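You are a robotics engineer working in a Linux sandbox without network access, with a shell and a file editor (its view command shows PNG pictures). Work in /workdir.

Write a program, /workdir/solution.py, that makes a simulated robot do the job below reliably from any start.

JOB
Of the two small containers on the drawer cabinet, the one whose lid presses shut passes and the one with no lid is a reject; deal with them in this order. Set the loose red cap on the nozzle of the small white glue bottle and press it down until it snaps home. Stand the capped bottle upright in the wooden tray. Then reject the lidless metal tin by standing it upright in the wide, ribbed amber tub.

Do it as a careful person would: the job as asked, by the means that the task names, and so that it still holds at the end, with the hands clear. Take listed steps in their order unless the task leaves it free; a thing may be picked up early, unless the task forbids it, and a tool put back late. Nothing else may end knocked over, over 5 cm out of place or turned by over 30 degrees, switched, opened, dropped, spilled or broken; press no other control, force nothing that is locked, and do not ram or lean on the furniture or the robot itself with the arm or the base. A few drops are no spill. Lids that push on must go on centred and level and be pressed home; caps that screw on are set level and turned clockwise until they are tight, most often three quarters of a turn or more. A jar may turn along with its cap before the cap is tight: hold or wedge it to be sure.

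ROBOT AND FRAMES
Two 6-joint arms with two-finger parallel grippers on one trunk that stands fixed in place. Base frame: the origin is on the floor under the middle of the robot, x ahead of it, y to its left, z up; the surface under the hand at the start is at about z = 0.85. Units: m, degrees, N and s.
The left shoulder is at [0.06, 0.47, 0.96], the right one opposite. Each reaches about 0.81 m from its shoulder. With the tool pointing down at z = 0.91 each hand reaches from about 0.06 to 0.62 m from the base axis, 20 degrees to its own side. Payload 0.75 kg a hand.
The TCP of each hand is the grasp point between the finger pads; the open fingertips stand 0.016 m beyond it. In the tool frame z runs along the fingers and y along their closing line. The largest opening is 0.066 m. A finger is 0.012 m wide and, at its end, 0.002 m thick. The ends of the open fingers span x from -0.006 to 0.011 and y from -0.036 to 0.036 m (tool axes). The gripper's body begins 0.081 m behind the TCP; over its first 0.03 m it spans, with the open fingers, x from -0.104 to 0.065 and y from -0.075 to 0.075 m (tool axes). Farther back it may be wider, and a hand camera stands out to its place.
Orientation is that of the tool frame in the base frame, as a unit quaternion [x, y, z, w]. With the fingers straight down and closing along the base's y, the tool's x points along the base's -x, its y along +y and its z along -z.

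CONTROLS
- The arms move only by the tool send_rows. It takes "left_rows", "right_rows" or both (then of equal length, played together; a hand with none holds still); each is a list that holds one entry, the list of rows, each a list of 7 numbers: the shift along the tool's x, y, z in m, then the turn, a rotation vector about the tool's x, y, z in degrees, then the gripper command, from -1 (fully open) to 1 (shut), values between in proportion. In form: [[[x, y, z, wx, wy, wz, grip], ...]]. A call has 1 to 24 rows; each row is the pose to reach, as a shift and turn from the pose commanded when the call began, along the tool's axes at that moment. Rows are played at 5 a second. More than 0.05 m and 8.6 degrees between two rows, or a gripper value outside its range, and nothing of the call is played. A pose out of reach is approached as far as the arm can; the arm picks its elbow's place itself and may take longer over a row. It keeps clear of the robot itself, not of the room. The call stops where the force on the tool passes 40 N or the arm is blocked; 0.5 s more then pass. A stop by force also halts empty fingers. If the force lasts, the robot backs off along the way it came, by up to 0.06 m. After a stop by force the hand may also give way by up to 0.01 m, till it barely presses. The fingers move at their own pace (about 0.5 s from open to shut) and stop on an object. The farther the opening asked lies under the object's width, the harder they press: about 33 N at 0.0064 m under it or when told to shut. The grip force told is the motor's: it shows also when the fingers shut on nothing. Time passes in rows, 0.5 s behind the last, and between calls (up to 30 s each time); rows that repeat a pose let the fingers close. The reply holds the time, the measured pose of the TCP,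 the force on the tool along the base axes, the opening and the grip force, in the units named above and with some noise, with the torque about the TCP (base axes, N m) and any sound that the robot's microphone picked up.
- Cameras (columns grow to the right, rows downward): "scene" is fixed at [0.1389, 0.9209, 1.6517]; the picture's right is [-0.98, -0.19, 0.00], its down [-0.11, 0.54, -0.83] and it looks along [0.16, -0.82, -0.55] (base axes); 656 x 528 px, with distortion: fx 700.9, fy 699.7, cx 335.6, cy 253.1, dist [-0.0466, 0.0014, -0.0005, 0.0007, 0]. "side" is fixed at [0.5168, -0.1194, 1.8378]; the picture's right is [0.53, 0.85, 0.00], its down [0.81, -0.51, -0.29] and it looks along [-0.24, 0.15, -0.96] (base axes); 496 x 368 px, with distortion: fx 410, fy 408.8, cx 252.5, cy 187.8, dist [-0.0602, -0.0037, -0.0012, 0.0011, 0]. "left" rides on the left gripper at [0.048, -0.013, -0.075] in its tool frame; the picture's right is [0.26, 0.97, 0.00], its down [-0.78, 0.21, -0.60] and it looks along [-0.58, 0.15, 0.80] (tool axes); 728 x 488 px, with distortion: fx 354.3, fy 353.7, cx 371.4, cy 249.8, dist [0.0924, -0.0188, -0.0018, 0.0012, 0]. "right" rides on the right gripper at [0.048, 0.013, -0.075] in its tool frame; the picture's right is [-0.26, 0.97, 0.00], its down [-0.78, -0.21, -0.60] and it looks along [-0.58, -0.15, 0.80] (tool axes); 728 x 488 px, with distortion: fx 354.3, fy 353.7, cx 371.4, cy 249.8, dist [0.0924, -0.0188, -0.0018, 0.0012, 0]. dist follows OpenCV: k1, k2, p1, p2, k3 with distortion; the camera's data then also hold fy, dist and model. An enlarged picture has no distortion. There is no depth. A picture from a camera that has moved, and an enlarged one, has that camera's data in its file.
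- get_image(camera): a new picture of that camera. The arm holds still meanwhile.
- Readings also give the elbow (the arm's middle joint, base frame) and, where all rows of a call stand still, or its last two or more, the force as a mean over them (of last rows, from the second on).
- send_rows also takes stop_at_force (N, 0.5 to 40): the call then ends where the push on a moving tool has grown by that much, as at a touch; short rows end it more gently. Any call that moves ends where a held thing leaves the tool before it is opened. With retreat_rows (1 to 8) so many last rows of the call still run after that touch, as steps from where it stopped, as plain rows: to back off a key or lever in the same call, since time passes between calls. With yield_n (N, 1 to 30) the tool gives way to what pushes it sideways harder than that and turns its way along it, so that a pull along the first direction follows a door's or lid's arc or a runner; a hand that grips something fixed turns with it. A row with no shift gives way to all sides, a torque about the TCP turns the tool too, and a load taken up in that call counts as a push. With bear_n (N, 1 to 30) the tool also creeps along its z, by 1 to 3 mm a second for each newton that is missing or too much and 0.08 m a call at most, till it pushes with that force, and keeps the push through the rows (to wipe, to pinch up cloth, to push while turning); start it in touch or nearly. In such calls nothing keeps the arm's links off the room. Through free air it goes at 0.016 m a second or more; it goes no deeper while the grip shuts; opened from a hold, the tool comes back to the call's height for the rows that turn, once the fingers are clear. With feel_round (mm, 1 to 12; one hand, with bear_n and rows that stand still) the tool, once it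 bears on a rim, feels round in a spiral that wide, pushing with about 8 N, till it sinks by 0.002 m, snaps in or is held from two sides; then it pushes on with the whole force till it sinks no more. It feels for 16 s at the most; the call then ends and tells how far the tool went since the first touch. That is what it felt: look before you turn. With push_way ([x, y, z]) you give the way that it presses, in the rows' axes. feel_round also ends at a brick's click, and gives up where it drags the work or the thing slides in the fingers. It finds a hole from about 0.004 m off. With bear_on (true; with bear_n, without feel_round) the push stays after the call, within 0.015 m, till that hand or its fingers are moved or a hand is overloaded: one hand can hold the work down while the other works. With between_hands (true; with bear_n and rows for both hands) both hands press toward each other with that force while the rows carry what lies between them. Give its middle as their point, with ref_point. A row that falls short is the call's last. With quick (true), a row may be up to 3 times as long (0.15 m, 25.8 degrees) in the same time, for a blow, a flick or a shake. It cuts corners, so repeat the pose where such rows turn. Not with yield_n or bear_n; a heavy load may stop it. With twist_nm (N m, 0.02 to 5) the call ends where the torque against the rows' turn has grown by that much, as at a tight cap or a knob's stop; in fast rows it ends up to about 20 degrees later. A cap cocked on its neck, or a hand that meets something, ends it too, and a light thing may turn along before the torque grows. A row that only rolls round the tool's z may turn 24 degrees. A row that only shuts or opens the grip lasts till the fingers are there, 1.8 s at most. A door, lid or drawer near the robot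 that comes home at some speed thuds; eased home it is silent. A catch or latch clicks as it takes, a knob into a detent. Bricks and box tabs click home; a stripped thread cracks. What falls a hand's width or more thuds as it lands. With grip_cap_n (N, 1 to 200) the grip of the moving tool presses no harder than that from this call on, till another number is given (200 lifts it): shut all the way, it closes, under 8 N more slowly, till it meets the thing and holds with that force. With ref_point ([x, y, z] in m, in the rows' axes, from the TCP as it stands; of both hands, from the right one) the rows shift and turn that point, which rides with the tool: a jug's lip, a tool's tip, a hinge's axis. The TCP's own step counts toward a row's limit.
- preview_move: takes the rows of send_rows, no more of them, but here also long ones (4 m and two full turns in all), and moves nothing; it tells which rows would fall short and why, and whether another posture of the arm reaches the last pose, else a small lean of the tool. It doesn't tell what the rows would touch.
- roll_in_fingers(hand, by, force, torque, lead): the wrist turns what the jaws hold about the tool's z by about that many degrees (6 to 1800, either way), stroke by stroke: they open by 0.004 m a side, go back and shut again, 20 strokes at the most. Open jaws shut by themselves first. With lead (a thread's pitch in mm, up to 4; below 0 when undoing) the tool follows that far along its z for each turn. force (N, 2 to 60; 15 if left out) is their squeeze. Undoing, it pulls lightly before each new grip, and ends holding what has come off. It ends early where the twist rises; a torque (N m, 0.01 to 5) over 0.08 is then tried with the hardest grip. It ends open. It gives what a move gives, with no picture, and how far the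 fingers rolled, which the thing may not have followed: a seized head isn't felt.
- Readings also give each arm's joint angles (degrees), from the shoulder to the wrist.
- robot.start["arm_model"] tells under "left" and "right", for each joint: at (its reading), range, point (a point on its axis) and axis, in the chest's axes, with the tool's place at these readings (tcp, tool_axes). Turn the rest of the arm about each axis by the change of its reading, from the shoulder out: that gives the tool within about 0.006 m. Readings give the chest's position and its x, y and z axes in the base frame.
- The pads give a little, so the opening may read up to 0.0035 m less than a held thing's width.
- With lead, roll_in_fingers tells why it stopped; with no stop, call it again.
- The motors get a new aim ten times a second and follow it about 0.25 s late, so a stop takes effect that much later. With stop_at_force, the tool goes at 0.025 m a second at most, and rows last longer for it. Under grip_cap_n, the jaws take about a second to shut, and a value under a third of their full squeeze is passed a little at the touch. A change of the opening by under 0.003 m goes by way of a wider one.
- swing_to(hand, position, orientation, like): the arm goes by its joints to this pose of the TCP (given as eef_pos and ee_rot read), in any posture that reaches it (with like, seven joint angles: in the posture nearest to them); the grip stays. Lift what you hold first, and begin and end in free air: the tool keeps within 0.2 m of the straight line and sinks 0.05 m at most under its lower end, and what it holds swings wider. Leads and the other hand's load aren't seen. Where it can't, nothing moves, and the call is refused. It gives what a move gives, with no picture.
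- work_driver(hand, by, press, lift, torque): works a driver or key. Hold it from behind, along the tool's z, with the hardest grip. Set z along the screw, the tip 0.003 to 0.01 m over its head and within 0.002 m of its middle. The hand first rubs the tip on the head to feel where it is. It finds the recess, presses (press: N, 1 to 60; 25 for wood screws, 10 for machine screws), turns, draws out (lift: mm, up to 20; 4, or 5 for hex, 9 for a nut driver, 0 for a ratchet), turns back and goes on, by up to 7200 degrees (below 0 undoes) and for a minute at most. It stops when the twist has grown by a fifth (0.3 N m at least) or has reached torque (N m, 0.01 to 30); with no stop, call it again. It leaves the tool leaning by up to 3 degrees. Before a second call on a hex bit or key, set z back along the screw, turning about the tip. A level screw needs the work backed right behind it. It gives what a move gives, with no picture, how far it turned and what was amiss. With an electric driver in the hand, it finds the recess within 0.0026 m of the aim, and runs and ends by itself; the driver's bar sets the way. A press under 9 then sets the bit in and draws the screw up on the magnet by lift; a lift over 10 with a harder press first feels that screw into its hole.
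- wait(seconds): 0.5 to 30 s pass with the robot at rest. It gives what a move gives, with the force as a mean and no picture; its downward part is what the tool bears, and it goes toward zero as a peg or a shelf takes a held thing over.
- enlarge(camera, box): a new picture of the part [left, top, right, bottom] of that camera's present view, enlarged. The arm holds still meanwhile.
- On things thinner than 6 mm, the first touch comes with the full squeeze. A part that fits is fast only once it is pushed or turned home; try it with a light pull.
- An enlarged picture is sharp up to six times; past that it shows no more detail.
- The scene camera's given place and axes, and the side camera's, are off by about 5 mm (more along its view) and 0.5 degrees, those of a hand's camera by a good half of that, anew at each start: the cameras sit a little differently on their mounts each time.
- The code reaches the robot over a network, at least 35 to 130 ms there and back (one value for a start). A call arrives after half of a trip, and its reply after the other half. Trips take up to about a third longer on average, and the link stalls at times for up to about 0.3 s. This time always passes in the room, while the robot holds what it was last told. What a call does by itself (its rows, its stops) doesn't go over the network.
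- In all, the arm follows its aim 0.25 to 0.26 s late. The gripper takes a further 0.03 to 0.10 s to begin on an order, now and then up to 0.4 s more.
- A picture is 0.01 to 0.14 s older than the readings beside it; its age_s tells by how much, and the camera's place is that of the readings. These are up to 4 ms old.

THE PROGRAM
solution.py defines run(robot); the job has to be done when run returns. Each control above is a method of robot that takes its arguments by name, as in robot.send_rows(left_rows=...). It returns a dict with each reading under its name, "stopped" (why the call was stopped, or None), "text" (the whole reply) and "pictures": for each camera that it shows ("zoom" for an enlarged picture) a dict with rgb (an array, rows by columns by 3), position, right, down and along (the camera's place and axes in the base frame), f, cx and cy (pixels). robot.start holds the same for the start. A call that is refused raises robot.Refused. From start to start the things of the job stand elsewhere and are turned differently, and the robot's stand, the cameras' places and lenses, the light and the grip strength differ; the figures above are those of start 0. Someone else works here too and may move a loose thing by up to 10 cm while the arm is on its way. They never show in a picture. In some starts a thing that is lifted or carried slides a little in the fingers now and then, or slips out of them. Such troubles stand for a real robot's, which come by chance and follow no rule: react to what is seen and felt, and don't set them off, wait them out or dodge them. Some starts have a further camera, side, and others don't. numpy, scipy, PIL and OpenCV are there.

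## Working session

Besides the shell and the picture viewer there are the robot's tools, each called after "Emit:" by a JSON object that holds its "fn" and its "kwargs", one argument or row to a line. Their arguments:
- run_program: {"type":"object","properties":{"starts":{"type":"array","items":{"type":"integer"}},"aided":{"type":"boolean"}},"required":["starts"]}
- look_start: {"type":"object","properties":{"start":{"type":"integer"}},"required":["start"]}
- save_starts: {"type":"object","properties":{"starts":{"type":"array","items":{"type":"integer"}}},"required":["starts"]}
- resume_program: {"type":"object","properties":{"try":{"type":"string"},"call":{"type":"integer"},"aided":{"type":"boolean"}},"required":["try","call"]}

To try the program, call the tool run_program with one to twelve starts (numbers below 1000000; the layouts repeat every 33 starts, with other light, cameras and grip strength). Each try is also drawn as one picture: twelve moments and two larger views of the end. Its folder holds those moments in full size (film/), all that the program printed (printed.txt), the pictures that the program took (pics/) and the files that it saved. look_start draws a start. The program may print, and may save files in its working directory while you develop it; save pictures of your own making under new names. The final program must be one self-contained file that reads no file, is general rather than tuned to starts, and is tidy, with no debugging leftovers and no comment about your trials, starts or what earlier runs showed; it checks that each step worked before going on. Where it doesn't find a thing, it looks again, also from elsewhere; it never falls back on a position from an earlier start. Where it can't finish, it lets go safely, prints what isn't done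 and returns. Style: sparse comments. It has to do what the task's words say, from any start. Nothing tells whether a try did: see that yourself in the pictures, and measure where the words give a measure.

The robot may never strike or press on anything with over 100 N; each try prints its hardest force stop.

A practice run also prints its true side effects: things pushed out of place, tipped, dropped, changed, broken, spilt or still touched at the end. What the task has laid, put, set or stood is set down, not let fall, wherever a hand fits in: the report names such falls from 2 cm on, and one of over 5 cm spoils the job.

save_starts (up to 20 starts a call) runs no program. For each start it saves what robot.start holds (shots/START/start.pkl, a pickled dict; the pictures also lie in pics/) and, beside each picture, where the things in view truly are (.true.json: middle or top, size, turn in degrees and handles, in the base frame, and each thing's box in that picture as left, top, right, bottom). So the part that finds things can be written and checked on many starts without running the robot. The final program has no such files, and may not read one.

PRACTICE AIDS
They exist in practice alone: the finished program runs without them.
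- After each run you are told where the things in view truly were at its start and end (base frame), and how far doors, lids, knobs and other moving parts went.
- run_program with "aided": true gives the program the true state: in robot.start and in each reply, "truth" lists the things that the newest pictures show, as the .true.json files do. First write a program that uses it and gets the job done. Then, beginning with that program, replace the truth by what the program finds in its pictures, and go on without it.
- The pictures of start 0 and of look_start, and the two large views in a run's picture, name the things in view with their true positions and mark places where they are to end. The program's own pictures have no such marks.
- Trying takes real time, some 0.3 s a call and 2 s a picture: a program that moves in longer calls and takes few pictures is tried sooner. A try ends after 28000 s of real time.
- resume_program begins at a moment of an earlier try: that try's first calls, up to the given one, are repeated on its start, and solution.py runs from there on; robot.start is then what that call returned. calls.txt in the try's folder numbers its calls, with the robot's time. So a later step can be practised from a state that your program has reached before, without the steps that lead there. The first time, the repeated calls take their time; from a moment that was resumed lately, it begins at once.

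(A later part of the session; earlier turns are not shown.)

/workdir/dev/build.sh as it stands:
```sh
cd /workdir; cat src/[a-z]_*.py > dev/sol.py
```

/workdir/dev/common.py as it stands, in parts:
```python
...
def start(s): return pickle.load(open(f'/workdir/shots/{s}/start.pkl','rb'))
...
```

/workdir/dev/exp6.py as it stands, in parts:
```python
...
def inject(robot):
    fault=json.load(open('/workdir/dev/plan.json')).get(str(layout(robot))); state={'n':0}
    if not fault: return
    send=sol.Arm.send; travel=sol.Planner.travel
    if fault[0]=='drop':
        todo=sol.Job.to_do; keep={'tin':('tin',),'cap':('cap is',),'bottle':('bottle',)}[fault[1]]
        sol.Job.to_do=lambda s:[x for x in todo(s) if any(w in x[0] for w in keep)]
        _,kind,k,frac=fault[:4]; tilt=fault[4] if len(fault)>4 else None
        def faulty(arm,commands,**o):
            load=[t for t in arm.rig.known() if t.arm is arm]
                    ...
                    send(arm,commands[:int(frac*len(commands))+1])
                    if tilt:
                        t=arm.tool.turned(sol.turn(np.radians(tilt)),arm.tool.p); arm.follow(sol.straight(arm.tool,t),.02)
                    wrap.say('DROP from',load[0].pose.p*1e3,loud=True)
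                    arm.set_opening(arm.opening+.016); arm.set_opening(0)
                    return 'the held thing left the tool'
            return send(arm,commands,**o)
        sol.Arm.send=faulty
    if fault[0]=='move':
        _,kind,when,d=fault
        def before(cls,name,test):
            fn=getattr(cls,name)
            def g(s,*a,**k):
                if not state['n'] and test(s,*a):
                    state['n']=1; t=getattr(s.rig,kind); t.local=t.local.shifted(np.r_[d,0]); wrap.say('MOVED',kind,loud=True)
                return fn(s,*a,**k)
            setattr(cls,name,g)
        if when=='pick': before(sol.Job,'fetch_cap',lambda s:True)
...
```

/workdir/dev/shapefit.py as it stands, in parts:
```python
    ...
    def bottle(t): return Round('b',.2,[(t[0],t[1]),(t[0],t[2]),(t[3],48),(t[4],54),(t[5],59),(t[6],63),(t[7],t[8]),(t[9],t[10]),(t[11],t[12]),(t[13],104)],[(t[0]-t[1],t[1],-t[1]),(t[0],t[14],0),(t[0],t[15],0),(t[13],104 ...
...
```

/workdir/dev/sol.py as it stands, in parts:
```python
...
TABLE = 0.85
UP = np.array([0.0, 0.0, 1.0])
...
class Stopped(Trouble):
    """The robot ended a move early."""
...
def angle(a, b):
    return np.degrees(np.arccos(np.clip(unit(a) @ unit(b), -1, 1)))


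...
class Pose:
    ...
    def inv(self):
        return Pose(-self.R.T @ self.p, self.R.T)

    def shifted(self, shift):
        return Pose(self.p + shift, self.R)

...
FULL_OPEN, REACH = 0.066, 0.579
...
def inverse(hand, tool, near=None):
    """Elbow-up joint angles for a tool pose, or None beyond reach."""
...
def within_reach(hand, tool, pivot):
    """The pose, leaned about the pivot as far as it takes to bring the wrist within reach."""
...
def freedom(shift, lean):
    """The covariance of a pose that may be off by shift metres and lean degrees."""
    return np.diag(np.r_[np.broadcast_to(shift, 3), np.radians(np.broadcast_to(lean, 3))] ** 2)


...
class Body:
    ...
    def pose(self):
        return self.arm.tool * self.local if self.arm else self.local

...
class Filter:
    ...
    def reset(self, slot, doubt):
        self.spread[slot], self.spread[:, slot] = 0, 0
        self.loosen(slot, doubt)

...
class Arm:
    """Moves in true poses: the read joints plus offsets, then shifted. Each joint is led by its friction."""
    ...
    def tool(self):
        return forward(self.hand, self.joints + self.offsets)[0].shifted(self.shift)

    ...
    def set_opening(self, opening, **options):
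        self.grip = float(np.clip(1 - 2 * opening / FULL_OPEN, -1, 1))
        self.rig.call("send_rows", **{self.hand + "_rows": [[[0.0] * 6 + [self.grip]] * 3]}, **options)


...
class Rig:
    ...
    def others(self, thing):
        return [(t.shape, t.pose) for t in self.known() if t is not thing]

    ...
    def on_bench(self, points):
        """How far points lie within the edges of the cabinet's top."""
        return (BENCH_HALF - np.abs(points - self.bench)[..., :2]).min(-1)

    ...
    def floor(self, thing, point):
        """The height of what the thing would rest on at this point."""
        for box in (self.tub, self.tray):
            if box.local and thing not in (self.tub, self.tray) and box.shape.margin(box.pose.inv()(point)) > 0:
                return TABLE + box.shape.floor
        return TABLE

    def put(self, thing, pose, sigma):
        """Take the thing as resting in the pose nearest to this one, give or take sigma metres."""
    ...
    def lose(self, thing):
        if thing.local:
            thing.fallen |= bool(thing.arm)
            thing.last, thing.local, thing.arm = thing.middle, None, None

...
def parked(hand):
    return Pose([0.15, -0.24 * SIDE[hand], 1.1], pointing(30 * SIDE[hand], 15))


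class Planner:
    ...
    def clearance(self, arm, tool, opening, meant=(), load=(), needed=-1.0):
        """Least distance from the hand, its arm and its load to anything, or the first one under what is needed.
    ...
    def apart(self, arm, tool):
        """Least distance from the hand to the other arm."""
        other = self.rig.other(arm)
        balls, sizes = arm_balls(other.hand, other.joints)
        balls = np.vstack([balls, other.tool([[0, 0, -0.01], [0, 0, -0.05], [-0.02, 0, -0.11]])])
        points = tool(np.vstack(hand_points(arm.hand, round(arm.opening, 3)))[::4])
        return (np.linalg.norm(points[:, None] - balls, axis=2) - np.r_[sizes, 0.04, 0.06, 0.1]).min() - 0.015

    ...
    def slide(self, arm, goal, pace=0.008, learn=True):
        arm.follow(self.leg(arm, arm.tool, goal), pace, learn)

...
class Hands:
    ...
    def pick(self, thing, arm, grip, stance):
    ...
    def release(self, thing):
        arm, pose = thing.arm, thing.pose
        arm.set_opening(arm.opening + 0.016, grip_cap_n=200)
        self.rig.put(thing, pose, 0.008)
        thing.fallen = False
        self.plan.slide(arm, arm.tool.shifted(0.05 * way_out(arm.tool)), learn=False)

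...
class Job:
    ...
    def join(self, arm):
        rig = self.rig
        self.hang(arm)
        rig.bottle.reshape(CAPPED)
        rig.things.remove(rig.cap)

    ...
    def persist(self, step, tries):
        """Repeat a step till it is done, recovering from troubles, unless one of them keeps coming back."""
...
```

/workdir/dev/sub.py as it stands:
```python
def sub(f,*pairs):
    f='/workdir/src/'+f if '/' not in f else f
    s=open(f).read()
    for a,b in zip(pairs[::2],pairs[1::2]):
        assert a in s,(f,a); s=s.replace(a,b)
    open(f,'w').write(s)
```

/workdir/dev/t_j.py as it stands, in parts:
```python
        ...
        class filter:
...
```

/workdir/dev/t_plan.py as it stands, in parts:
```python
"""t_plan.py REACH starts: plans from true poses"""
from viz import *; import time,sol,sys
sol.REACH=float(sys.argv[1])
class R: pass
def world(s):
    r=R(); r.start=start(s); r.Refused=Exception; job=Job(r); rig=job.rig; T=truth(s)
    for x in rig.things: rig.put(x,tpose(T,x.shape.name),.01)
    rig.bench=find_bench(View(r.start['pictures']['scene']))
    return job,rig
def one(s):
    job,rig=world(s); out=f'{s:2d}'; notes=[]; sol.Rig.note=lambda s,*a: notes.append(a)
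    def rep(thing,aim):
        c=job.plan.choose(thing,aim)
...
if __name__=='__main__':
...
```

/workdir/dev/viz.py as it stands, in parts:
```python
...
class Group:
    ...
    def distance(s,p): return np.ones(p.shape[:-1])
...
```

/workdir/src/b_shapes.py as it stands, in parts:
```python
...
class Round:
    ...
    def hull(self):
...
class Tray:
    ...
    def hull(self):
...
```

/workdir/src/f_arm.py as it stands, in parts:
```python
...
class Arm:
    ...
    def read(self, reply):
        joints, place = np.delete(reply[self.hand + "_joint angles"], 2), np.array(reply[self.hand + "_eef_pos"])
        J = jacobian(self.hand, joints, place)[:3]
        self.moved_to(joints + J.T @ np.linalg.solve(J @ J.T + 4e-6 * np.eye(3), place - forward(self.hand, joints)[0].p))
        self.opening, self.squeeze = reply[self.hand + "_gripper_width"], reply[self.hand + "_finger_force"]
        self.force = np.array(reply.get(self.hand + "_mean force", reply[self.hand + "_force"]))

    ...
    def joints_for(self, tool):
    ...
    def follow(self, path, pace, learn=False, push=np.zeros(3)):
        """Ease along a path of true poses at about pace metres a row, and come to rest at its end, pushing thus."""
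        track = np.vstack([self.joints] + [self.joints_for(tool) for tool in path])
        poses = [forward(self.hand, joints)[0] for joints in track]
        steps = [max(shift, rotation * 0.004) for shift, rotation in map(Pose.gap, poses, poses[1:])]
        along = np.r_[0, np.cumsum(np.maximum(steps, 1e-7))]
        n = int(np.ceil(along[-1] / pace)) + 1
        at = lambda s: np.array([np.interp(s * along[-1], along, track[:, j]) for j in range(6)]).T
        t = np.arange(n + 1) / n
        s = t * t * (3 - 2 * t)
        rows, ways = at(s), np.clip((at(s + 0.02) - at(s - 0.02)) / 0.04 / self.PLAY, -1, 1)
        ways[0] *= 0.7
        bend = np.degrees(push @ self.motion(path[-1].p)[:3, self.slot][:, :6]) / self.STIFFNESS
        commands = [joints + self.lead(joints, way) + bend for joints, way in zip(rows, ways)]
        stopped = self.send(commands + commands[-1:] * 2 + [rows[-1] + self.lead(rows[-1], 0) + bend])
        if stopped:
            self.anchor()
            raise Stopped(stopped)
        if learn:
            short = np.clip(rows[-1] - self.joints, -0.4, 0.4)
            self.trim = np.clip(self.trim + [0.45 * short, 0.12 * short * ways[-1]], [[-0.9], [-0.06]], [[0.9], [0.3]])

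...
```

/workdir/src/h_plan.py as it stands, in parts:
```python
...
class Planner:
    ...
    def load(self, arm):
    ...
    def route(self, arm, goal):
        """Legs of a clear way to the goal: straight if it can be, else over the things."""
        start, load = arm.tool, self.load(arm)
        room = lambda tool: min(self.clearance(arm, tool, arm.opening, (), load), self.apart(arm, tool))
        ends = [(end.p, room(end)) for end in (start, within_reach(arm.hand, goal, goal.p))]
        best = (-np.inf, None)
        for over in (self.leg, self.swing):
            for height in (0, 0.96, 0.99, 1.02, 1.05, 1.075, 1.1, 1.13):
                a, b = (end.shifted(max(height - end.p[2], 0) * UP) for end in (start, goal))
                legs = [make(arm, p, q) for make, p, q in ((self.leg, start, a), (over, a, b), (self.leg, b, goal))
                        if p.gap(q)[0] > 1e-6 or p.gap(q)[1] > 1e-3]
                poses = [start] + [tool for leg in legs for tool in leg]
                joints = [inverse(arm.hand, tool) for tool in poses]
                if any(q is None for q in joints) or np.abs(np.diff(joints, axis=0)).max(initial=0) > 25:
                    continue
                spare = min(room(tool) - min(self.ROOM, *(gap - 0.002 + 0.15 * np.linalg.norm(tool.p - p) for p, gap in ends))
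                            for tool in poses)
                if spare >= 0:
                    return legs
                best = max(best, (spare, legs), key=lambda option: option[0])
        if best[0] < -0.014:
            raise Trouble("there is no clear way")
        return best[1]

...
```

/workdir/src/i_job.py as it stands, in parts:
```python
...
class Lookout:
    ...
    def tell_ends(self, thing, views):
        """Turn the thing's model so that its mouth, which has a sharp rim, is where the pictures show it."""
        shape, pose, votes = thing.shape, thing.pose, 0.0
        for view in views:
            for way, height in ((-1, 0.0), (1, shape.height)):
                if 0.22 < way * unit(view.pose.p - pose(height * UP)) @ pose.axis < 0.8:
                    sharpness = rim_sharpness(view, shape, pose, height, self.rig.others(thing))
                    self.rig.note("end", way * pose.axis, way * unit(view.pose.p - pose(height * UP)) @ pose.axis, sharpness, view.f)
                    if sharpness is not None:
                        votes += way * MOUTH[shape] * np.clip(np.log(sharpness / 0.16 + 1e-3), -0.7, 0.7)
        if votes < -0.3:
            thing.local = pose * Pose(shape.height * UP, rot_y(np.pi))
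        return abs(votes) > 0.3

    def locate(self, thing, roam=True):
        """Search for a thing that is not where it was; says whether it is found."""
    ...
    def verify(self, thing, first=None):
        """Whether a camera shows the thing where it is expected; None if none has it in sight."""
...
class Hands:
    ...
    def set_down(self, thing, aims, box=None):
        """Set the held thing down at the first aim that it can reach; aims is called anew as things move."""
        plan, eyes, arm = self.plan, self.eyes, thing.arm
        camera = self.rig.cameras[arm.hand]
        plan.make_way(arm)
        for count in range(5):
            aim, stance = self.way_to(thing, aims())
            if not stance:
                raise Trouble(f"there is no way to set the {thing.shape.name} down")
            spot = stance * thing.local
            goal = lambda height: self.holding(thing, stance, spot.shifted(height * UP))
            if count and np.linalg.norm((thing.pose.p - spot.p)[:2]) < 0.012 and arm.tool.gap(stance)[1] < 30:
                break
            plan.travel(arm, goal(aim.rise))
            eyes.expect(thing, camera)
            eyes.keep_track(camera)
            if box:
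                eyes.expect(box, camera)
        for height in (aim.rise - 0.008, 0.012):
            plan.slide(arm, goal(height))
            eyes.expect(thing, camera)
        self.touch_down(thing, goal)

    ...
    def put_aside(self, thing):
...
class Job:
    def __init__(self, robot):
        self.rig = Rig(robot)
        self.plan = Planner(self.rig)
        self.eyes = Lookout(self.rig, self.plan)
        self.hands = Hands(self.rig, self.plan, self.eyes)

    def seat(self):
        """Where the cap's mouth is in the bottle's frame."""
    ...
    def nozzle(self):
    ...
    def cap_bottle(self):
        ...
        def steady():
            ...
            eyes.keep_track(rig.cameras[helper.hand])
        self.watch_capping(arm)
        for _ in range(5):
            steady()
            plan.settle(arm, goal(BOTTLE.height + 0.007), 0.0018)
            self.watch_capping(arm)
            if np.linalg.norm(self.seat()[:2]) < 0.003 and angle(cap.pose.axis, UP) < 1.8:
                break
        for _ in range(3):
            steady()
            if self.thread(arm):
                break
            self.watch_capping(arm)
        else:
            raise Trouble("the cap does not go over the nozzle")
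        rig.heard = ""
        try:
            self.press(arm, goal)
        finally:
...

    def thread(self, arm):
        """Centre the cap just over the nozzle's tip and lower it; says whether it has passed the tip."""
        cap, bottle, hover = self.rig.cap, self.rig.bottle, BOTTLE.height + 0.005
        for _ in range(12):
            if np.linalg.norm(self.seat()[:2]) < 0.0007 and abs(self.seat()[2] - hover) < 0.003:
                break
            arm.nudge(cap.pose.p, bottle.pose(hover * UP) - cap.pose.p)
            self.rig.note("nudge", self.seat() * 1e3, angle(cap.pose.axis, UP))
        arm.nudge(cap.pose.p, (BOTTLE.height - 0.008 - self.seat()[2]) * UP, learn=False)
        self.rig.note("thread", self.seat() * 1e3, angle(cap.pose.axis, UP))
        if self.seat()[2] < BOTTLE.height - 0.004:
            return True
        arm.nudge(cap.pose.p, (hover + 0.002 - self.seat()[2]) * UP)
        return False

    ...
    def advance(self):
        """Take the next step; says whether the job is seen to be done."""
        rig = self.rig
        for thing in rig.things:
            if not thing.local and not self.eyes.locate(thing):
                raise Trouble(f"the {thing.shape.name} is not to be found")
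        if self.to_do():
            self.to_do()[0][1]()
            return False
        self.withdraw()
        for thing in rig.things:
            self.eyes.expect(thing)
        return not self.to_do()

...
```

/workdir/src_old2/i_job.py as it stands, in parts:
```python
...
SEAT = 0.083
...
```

```bash
cd /workdir && export OMP_NUM_THREADS=1 && python - <<'E'
import sys; sys.path.insert(0,'dev')
from sub import sub
sub('i_job.py','sharpness / 0.16','sharpness / 0.13',
'''        self.hands = Hands(self.rig, self.plan, self.eyes)
''','''        self.hands = Hands(self.rig, self.plan, self.eyes)
        self.cappings = 0
''',
'''        if not stance:
            return hands.put_aside(cap)
''','''        if not stance:
            return hands.put_aside(cap)
        if self.cappings >= 2:
            return self.begin_anew()
''',
'''        for _ in range(3):
            steady()
            if self.thread(arm):''','''        self.cappings += 1
        for _ in range(3):
            steady()
            if self.thread(arm):''',
'''    def thread(self, arm):''','''    def begin_anew(self):
        """A cap that will not go on is held otherwise than it seems: put it down, to be looked at afresh."""
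        self.hands.put_aside(self.rig.cap)
        self.rig.lose(self.rig.cap)
        self.rig.cap.fallen, self.cappings = True, 0

    def left_on_nozzle(self):
        """Whether a cap that has left the fingers sits on the nozzle."""
        rig = self.rig
        rig.cap.local = rig.bottle.pose * Pose((SEAT + 0.002) * UP)
        rig.filter.reset(rig.cap.slot, freedom(0.003, 3))
        if not self.eyes.verify(rig.cap) or np.linalg.norm(self.seat()[:2]) > 0.005:
            rig.cap.local = None
        return bool(rig.cap.local)

    def thread(self, arm):''',
'''            if not thing.local and not self.eyes.locate(thing):
''','''            if not (thing.local or thing is rig.cap and self.left_on_nozzle() or self.eyes.locate(thing)):
''')
E
sh dev/build.sh
echo '{"2":["drop","cap",2,0.8],"4":["drop","cap",2,0.1],"6":["drop","cap",3,0.5],"8":["drop","cap",7,1.0],"12":["move","cap","pick",[-0.05,0.05]],"15":["move","bottle","cap",[0.03,0.07]]}' > dev/plan.json
python - <<'E'
import sys; sys.path.insert(0,'/workdir/dev')
from sub import sub
sub('/workdir/dev/exp6.py','''    if fault[0]=='move':
''','''    if fault[0]=='drop' and fault[2]==7:
        press=sol.Job.press; sol.Arm.send=send
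        def p(job,arm,goal):
            if state['n']: return press(job,arm,goal)
            state['n']=1; arm.set_opening(arm.opening+.016); job.plan.slide(arm,arm.tool.shifted(.035*sol.UP)); arm.set_opening(0); raise sol.Stopped('left the tool')
        sol.Job.press=p
    if fault[0]=='move':
        todo=sol.Job.to_do
        if fault[1] in('cap','bottle'): sol.Job.to_do=lambda s:todo(s)[:1] if 'cap' in todo(s)[0][0] else []
''')
E
```

```text
(no output)
```

Emit:
{"fn": "run_program", "kwargs": {
  "starts": [2,4,6,8,12,15],
  "aided": true
}}

```text
start 2: the program ran to its end; ended at 206 s after 44 calls; force stops 0; side effects: none; picture: runs/027_start2/film.png
truly, at the start (base frame, m): labelled thin-glue bottle middle [0.463, -0.1, 0.902], turned 21.0 degrees; wooden tray top [0.414, -0.24, 0.858], turned 88.0 degrees; swab tin middle [0.346, 0.097, 0.9], turned 68.0 degrees; wax tub top [0.506, 0.078, 0.862], turned 88.0 degrees; nozzle cap middle [0.294, 0.0, 0.862], turned 90.0 degrees; wooden tray middle [0.414, -0.24, 0.875], turned 90.0 degrees; amber glue tub middle [0.506, 0.078, 0.907], turned 88.0 degrees; lid middle [0.48, 0.42, 1.033], turned -100.0 degrees; teaspoon middle [0.614, -0.33, 0.857], turned 90.0 degrees; wood-glue bottle middle [0.48, 0.42, 0.944], turned -100.0 degrees; top abrasives cabinet drawer middle [0.471, -0.08, 0.719], slid to 0.0 (shut 0.0, open 0.385)
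truly, at the end (base frame, m): labelled thin-glue bottle middle [0.463, -0.1, 0.902], turned 22.0 degrees; wooden tray top [0.414, -0.24, 0.858], turned 88.0 degrees; swab tin middle [0.346, 0.097, 0.9], turned 68.0 degrees; wax tub top [0.506, 0.078, 0.862], turned 88.0 degrees; wooden tray middle [0.414, -0.24, 0.875], turned 90.0 degrees; lid middle [0.48, 0.42, 1.033], turned -100.0 degrees; nozzle cap middle [0.415, 0.047, 0.856], turned -170.0 degrees; wood-glue bottle middle [0.48, 0.42, 0.944], turned -100.0 degrees; amber glue tub middle [0.506, 0.078, 0.907], turned 88.0 degrees
truly, parts that move: top abrasives cabinet drawer slides from 0 (shut) to 385 (open) mm: 0 at the start, 0 to 0 on the way, 0 at the end; second abrasives cabinet drawer slides from 0 (shut) to 385 (open) mm: 0 at the start, 0 to 0 on the way, 0 at the end
DROP from [460.8 -99.3 986.6]
[23] Trouble: the held thing left the tool
[38] Trouble: there is no way to stand the cap up
[39] Trouble: there is no way to stand the cap up
[40] Trouble: there is no way to stand the cap up
[41] Trouble: there is no way to stand the cap up
[42] Trouble: there is no way to stand the cap up
[44] Not done: the cap is not on the bottle

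start 4: the program ran to its end; ended at 185 s after 98 calls; force stops 0; side effects: none; picture: runs/027_start4/film.png
truly, at the start (base frame, m): labelled thin-glue bottle middle [0.362, -0.048, 0.902], turned -74.0 degrees; wooden tray top [0.544, -0.29, 0.858], turned 88.0 degrees; swab tin middle [0.316, 0.073, 0.9], turned -92.0 degrees; wax tub top [0.55, 0.05, 0.862], turned 91.0 degrees; nozzle cap middle [0.424, -0.05, 0.862], turned 90.0 degrees; amber glue tub middle [0.55, 0.05, 0.907], turned 91.0 degrees; lid middle [0.48, 0.37, 1.033], turned -100.0 degrees; wooden tray middle [0.544, -0.29, 0.875], turned 90.0 degrees; wood-glue bottle middle [0.48, 0.37, 0.944], turned -100.0 degrees; top abrasives cabinet drawer middle [0.471, -0.13, 0.719], slid to 0.0 (shut 0.0, open 0.385)
truly, at the end (base frame, m): labelled thin-glue bottle middle [0.351, -0.034, 0.902], turned -64.0 degrees; wooden tray top [0.544, -0.29, 0.858], turned 88.0 degrees; swab tin middle [0.316, 0.073, 0.9], turned -92.0 degrees; wax tub top [0.55, 0.05, 0.862], turned 91.0 degrees; nozzle cap middle [0.351, -0.034, 0.945], turned 51.0 degrees; lid middle [0.48, 0.37, 1.033], turned -100.0 degrees; wood-glue bottle middle [0.48, 0.37, 0.944], turned -100.0 degrees
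truly, parts that move: top abrasives cabinet drawer slides from 0 (shut) to 385 (open) mm: 0 at the start, 0 to 0 on the way, 0 at the end; second abrasives cabinet drawer slides from 0 (shut) to 385 (open) mm: 0 at the start, 0 to 0 on the way, 0 at the end
DROP from [426.3 -54.3 871.9]
[22] Trouble: the held thing left the tool
[79] SOUND snap

start 6: the program ran to its end; ended at 330 s after 163 calls; force stops 0; side effects: none; picture: runs/027_start6/film.png
truly, at the start (base frame, m): labelled thin-glue bottle middle [0.46, 0.107, 0.902], turned -11.0 degrees; wooden tray top [0.53, -0.119, 0.858], turned 88.0 degrees; swab tin middle [0.408, 0.227, 0.9], turned 104.0 degrees; wax tub top [0.623, 0.109, 0.862], turned 96.0 degrees; nozzle cap middle [0.41, 0.121, 0.862], turned 90.0 degrees; wooden tray middle [0.53, -0.119, 0.875], turned 90.0 degrees; lid middle [0.53, 0.47, 1.033], turned -100.0 degrees; amber glue tub middle [0.623, 0.109, 0.907], turned 96.0 degrees; wood-glue bottle middle [0.53, 0.47, 0.944], turned -100.0 degrees
truly, at the end (base frame, m): labelled thin-glue bottle middle [0.429, 0.112, 0.902], turned -1.0 degrees; wooden tray top [0.53, -0.119, 0.858], turned 88.0 degrees; swab tin middle [0.408, 0.227, 0.9], turned 104.0 degrees; wax tub top [0.623, 0.109, 0.862], turned 96.0 degrees; nozzle cap middle [0.429, 0.112, 0.945], turned -56.0 degrees; lid middle [0.53, 0.47, 1.033], turned -100.0 degrees
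truly, parts that move: top abrasives cabinet drawer slides from 0 (shut) to 385 (open) mm: 0 at the start, 0 to 0 on the way, 0 at the end; second abrasives cabinet drawer slides from 0 (shut) to 385 (open) mm: 0 at the start, 0 to 0 on the way, 0 at the end
DROP from [437.  107.6 978.2]
[25] Trouble: the held thing left the tool
[50] Trouble: there is no room at the cap
[119] Trouble: the cap has not snapped home
[142] SOUND snap

start 8: the program ran to its end; ended at 52 s after 14 calls; force stops 0; side effects: none; picture: runs/027_start8/film.png
truly, at the start (base frame, m): labelled thin-glue bottle middle [0.306, -0.184, 0.902], turned -31.0 degrees; wooden tray top [0.446, -0.24, 0.858], turned 88.0 degrees; swab tin middle [0.313, 0.083, 0.9], turned 85.0 degrees; wax tub top [0.508, 0.064, 0.862], turned -16.0 degrees; nozzle cap middle [0.326, 0.0, 0.862], turned 90.0 degrees; amber glue tub middle [0.508, 0.064, 0.907], turned -16.0 degrees; wooden tray middle [0.446, -0.24, 0.875], turned 90.0 degrees; lid middle [0.48, 0.42, 1.033], turned -100.0 degrees; top abrasives cabinet drawer middle [0.471, -0.08, 0.719], slid to 0.0 (shut 0.0, open 0.385)
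truly, at the end (base frame, m): labelled thin-glue bottle middle [0.306, -0.184, 0.902], turned -31.0 degrees; wooden tray top [0.446, -0.24, 0.858], turned 88.0 degrees; swab tin middle [0.313, 0.083, 0.9], turned 85.0 degrees; wax tub top [0.508, 0.064, 0.862], turned -16.0 degrees; nozzle cap middle [0.326, 0.0, 0.862], turned 90.0 degrees; amber glue tub middle [0.508, 0.064, 0.907], turned -16.0 degrees; wooden tray middle [0.446, -0.24, 0.875], turned 90.0 degrees; lid middle [0.48, 0.42, 1.033], turned -100.0 degrees; top abrasives cabinet drawer middle [0.471, -0.08, 0.719], slid to 0.0 (shut 0.0, open 0.385)
truly, parts that move: top abrasives cabinet drawer slides from 0 (shut) to 385 (open) mm: 0 at the start, 0 to 0 on the way, 0 at the end
[2] Trouble: there is no clear way
[3] Trouble: there is no clear way
[4] Trouble: there is no clear way
[5] Trouble: there is no clear way
[6] Trouble: there is no clear way
[8] Trouble: there is no clear way
[10] Trouble: there is no clear way
[12] Trouble: there is no clear way
[14] Trouble: there is no clear way
[14] Not done: the cap is not on the bottle

start 12: the program ran to its end; ended at 124 s after 70 calls; force stops 0; side effects: none; picture: runs/027_start12/film.png
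truly, at the start (base frame, m): labelled thin-glue bottle middle [0.324, -0.072, 0.902], turned -36.0 degrees; wooden tray top [0.524, -0.24, 0.858], turned 88.0 degrees; swab tin middle [0.303, 0.131, 0.9], turned 15.0 degrees; wax tub top [0.545, 0.007, 0.862], turned 179.0 degrees; nozzle cap middle [0.404, 0.0, 0.862], turned 90.0 degrees; amber glue tub middle [0.545, 0.007, 0.907], turned 179.0 degrees; wooden tray middle [0.524, -0.24, 0.875], turned 90.0 degrees; lid middle [0.48, 0.42, 1.033], turned -100.0 degrees; top abrasives cabinet drawer middle [0.471, -0.08, 0.719], slid to 0.0 (shut 0.0, open 0.385); wood-glue bottle middle [0.48, 0.42, 0.944], turned -100.0 degrees
truly, at the end (base frame, m): labelled thin-glue bottle middle [0.328, -0.081, 0.902], turned -47.0 degrees; wooden tray top [0.524, -0.24, 0.858], turned 88.0 degrees; swab tin middle [0.303, 0.131, 0.9], turned 15.0 degrees; wax tub top [0.545, 0.007, 0.862], turned 179.0 degrees; nozzle cap middle [0.328, -0.081, 0.945], turned 109.0 degrees; lid middle [0.48, 0.42, 1.033], turned -100.0 degrees; wood-glue bottle middle [0.48, 0.42, 0.944], turned -100.0 degrees
truly, parts that move: top abrasives cabinet drawer slides from 0 (shut) to 385 (open) mm: 0 at the start, 0 to 0 on the way, 0 at the end; second abrasives cabinet drawer slides from 0 (shut) to 385 (open) mm: 0 at the start, 0 to 0 on the way, 0 at the end
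MOVED cap
[12] Trouble: the cap has been moved
[51] SOUND snap

start 15: the program ran to its end; ended at 153 s after 77 calls; force stops 0; side effects: none; picture: runs/027_start15/film.png
truly, at the start (base frame, m): labelled thin-glue bottle middle [0.37, -0.089, 0.902], turned 34.0 degrees; wooden tray top [0.417, -0.24, 0.858], turned 88.0 degrees; swab tin middle [0.305, 0.155, 0.9], turned -109.0 degrees; wax tub top [0.547, 0.061, 0.862], turned -65.0 degrees; nozzle cap middle [0.297, 0.0, 0.862], turned 90.0 degrees; wooden tray middle [0.417, -0.24, 0.875], turned 90.0 degrees; amber glue tub middle [0.547, 0.061, 0.907], turned -65.0 degrees; lid middle [0.48, 0.42, 1.033], turned -100.0 degrees; top abrasives cabinet drawer middle [0.471, -0.08, 0.719], slid to 0.0 (shut 0.0, open 0.385); wood-glue bottle middle [0.48, 0.42, 0.944], turned -100.0 degrees
truly, at the end (base frame, m): labelled thin-glue bottle middle [0.392, -0.032, 0.902], turned 33.0 degrees; wooden tray top [0.417, -0.24, 0.858], turned 88.0 degrees; swab tin middle [0.305, 0.155, 0.9], turned -109.0 degrees; wax tub top [0.547, 0.061, 0.862], turned -65.0 degrees; nozzle cap middle [0.392, -0.032, 0.945], turned 79.0 degrees; wooden tray middle [0.417, -0.24, 0.875], turned 90.0 degrees; lid middle [0.48, 0.42, 1.033], turned -100.0 degrees; wood-glue bottle middle [0.48, 0.42, 0.944], turned -100.0 degrees
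truly, parts that move: top abrasives cabinet drawer slides from 0 (shut) to 385 (open) mm: 0 at the start, 0 to 0 on the way, 0 at the end; second abrasives cabinet drawer slides from 0 (shut) to 385 (open) mm: 0 at the start, 0 to 0 on the way, 0 at the end
MOVED bottle
[29] Trouble: the bottle is not where it was
[58] SOUND snap
```

```bash
cd /workdir/dev && export OMP_NUM_THREADS=1 && sed 's/  */ /g' ../runs/027_start8/log.txt | grep -v '^ \[' | head -8 | cut -c1-150; cat > t_r.py <<'E'
import sys; sys.argv=['x','0.579']
from t_plan import *
job,rig=world(8); s=job.plan
for arm in rig.arms.values():
    goal=parked(arm.hand); print(arm.hand,arm.joints,inverse(arm.hand,goal),arm.tool.p,s.apart(arm,arm.tool),s.apart(arm,goal))
    for over in (s.leg,s.swing):
        leg=over(arm,arm.tool,goal); J=[inverse(arm.hand,t) for t in leg]
        print(len(leg),min(s.clearance(arm,t,arm.opening) for t in leg),min(s.apart(arm,t) for t in leg),np.abs(np.diff(J,axis=0)).max(initial=0),J[-1])
E
python t_r.py
```

```text
[0] >> survey t=1
[2] << survey None tub[ 1.7 -1.9 0.5] tray[12.9 -1.6 -0. ] tin[ 3. -2.6 -0. ] bottle[ 3.5 -1.8 0. ] cap[ 2.3 -2.5 0.1]
[2] >> cap_bottle t=15
[2] choose cap 0.0217 right 15.0 [ 59.1 32.3 79.9 3.5 53.1 -12.6]
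[2] >> pick cap t=16
[2] Trouble: there is no clear way
[2] >> recover t=16
[3] << recover None tub[ 1.7 -1.9 0.5] tray[12.9 -1.6 -0. ] tin[ 3. -2.6 -0. ] bottle[ 3.5 -1.8 0. ] cap[ 2.3 -2.5 0.1]
left [ 62.44  42.4   15.02  -0.02 123.54  62.4 ] [ 77.51 -27.99 110.32 -11.01  87.46  47.01] [0.29 0.03 1.1 ] 0.0817099566507503 0.2933762359214793
21 0.1343521636646286 0.092648601700296 5.939485043641028 [ 77.51 -27.99 110.32 -11.01  87.46  47.01]
22 0.13763920784512193 0.0901354091627342 2.9134643761876617 [ 77.51 -27.99 110.32 -11.01  87.46  47.01]
right [ 48.91  -2.28  73.42   0.   109.4   48.8 ] [ 77.51 -27.99 110.32 -11.01  87.46  47.01] [ 0.28 -0.22  1.16] 0.06546834319973537 0.11483522466518799
12 0.18519850605780622 0.06764705554856144 3.7930878981462683 [ 77.51 -27.99 110.32 -11.01  87.46  47.01]
13 0.190164125477288 0.06483609653109494 2.83845074699758 [ 77.51 -27.99 110.32 -11.01  87.46  47.01]
```

```bash
cd /workdir && export OMP_NUM_THREADS=1 && python - <<'E'
import sys; sys.path.insert(0,'dev')
from sub import sub
from common import *
print([j['range'] for j in start(8)['arm_model']['left']['joints']] if 'joints' in start(8)['arm_model']['left'] else start(8)['arm_model']['left'].keys())
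Q=np.array([start(s)[h+'_joint angles'] for s in range(23) for h in ('left','right')]); print(Q.min(0),Q.max(0))
sub('h_plan.py','''        ends = [(end.p, room(end)) for end in (start, within_reach(arm.hand, goal, goal.p))]
''','''        ends = [(end.p, max(room(self.leg(arm, end, end)[0]), -0.03)) for end in (start, goal)]
''','''                poses = [start] + [tool for leg in legs for tool in leg]
                joints = [inverse(arm.hand, tool) for tool in poses]
                if any(q is None for q in joints) or np.abs(np.diff(joints, axis=0)).max(initial=0) > 25:
                    continue
                spare = min(room(tool) - min(self.ROOM, *(gap - 0.002 + 0.15 * np.linalg.norm(tool.p - p) for p, gap in ends))
                            for tool in poses)
''','''                poses = [tool for leg in legs for tool in leg]
                joints = [arm.joints + arm.offsets] + [inverse(arm.hand, tool) for tool in poses]
                if any(q is None for q in joints) or np.abs(np.diff(joints, axis=0)[:, 3::2]).max(initial=0) > 25:
                    continue
                wanted = lambda tool: min(self.ROOM, *(gap - 0.002 + 0.15 * np.linalg.norm(tool.p - p) for p, gap in ends))
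                spare = min((room(tool) - wanted(tool) for tool in poses), default=0)
''')
sub('f_arm.py','''        along = np.r_[0, np.cumsum(np.maximum(steps, 1e-7))]''','''        along = np.r_[0, np.cumsum(np.maximum(steps, 0.002 * np.abs(np.diff(track, axis=0)).max(1) + 1e-7))]''')
E
sh dev/build.sh; cat > dev/t_dry.py <<'E'
"""t_dry.py a b: kinematic dry run of the whole job; k>=23 moves the tin (k>=200: also cap and bottle) by up to 10 cm"""
from viz import *; import time,sol,sys
args=sys.argv[1:]; sys.argv=['x',str(sol.REACH)]
from t_plan import world
def one(k):
    rng=np.random.default_rng(k); job,rig=world(k%23); t0=time.time(); H=job.hands; steps=[]; worst=[1,'']; stage=['']
    for thing in ([rig.tin] if 23<=k<200 else [[rig.cap],[rig.bottle]][k%2] if k>=200 else []):
        p0=thing.pose.p
        while 1:
            a=rng.uniform(0,7); rig.put(thing,Pose(p0+rng.uniform(.04,.1)*np.array([np.cos(a),np.sin(a),0])),.001); hull=thing.pose(thing.shape.hull())
            if min(o.distance(p.inv()(hull)).min() for o,p in rig.others(thing))>0.01 and rig.on_bench(hull).min()>0.005 and rig.floor(thing,thing.middle)==TABLE: break
        steps.append(f'{thing.shape.name}{(thing.middle*1e3)[:2].round()}')
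    def follow(arm,path,pace,learn=False,push=None):
        q0=arm.joints
        for t in path:
            arm.joints=arm.joints_for(t)
            if pace>.01:
                c=job.plan.clearance(arm,t,arm.opening,(),job.plan.load(arm))
                if c<worst[0] and t.p[2]>0.93: worst[:]=c,len(steps)
    def opening(arm,o,**kw):
        arm.grip=float(np.clip(1-2*o/FULL_OPEN,-1,1)); arm.opening=min(o,FULL_OPEN) if o else width[0]
    width=[0]; pick=H.pick
    def p(t,arm,grip,tool): width[0]=grip.width; steps.append(f'{t.shape.name}:{arm.hand[0]}{angle(grip.held.axis,-UP):.0f}'); pick(t,arm,grip,tool)
    def press(arm,goal): job.plan.slide(arm,goal(SEAT)); rig.heard='snap'
    Arm.follow,Arm.set_opening,H.pick,job.press=follow,opening,p,press
    H.touch_down=lambda t,goal:(job.plan.slide(t.arm,goal(0)),H.release(t))
    job.eyes.expect=job.eyes.keep_track=job.watch_capping=lambda *a:None; job.eyes.verify=lambda *a:True; rig.call=lambda *a,**k:None
    sol.print=lambda *a: steps.append('!'+str(a[-1])[9:40])
    ok=job.persist(job.advance,12)
    return f'{k:3d} '+('' if ok else 'FAIL ')+' '.join(steps[:9])+f' gap {worst[0]*1e3:.0f}@{worst[1]} {time.time()-t0:.0f}s'
for k in range(*map(int,args)) if ',' not in args[0] else [int(x) for x in args[0].split(',') if x]: print(one(k),flush=True)
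E
cd dev; timeout 550 python t_dry.py 23
```

```text
dict_keys(['at', 'range', 'point', 'axis', 'slides', 'tcp', 'tool_axes'])
[-47.7  -2.3   0.   15.   -0.1  99.2 -47.7] [ 62.5  42.4   0.   81.9   0.2 123.5  62.4]
  0 cap:l15 bottle:r15 tin:l30 gap 24@1 10s
  1 cap:l10 bottle:r15 tin:l40 gap 25@1 7s
  2 cap:r15 tin:l30 gap 18@1 8s
  3 cap:r20 tin:l30 gap 25@1 9s
  4 cap:r15 tin:l30 gap 15@1 9s
  5 cap:r15 tin:l30 gap 22@1 9s
  6 cap:l25 bottle:r50 tin:l40 gap 28@1 8s
  7 cap:r15 tin:l50 gap 22@1 5s
  8 cap:r15 tin:l30 gap 26@1 7s
  9 cap:r40 tin:l30 gap 22@1 9s
 10 cap:r10 tin:l40 gap 22@1 8s
 11 cap:r40 tin:l45 gap 25@2 7s
 12 cap:r15 tin:l40 gap 28@1 9s
 13 cap:r25 tin:l30 gap 18@1 8s
 14 cap:l45 tin:l25 gap 25@1 8s
 15 cap:r15 tin:l30 gap 29@1 7s
 16 cap:r35 tin:l40 gap 30@1 5s
 17 cap:r15 tin:l50 gap 25@1 6s
 18 cap:r10 tin:l45 gap 24@1 5s
 19 cap:l15 bottle:r15 tin:l35 gap 27@1 6s
 20 cap:r20 tin:l30 gap 26@1 6s
 21 cap:r15 tin:l30 gap 24@1 8s
 22 cap:r15 tin:r40 gap 26@1 7s
```

```bash
cd /workdir; ls; ls src dev; wc -l src/*.py; cat solution.py; cat dev/stub.sh dev/build.sh dev/final.py
```

```text
dev
pics
runs
shots
solution.py
src
src_old1
src_old2
src_old3
src_old4
start0
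v
dev:
C1.pkl
C2.pkl
D.pkl
F1.pkl
F2.pkl
RUNS
__pycache__
bench.py
build.sh
camtruth.py
col.py
common.py
exp1.py
exp2.py
exp3.py
exp4.py
exp5.py
exp6.py
fallback_021.py
final.py
fing.py
kin.py
lg.sh
meas.py
plan.json
replay.py
sh.py
shapefit.py
sol.py
stub.sh
sub.py
sum.sh
t_b2.py
t_bench.py
t_cam.py
t_cam2.py
t_dry.py
t_e4.py
t_e5.py
t_end.py
t_fall.py
t_fing.py
t_hand.py
t_j.py
t_j2.py
t_model.py
t_mv.py
t_off.py
t_plan.py
t_r.py
t_search.py
t_stiff.py
t_stop.py
t_sv.py
t_sv2.py
t_tray.py
t_tray2.py
t_z.py
tk.py
viz.py
wrap.py

src:
a_geom.py
b_shapes.py
c_view.py
d_search.py
e_bodies.py
f_arm.py
g_rig.py
h_plan.py
i_job.py
  208 src/a_geom.py
  143 src/b_shapes.py
  185 src/c_view.py
  137 src/d_search.py
  109 src/e_bodies.py
  120 src/f_arm.py
  216 src/g_rig.py
  238 src/h_plan.py
  547 src/i_job.py
 1903 total
import sys; sys.path.insert(0,'/workdir/dev')
from exp6 import run
sh /workdir/dev/build.sh
printf "import sys; sys.path.insert(0,'/workdir/dev')\nimport sol, wrap\ndef run(robot): wrap.main(sol,robot)\n" > /workdir/solution.py
cd /workdir; cat src/[a-z]_*.py > dev/sol.py
"""build the self-contained solution.py (dev hooks stripped)"""
import glob,re,sys
s=''.join(open(f).read() for f in sorted(glob.glob('/workdir/src/[a-z]_*.py')))
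s=re.sub(r'\n    def (trace|note)\(self, \*a\):\n        pass\n','',s)
s=re.sub(r'\n *(self\.)?(rig\.)?(trace|note)\(.*','',s)
compile(s,'solution.py','exec')
open(sys.argv[1] if len(sys.argv)>1 else '/workdir/solution.py','w').write(s)
print(len(s.splitlines()),'lines')
```

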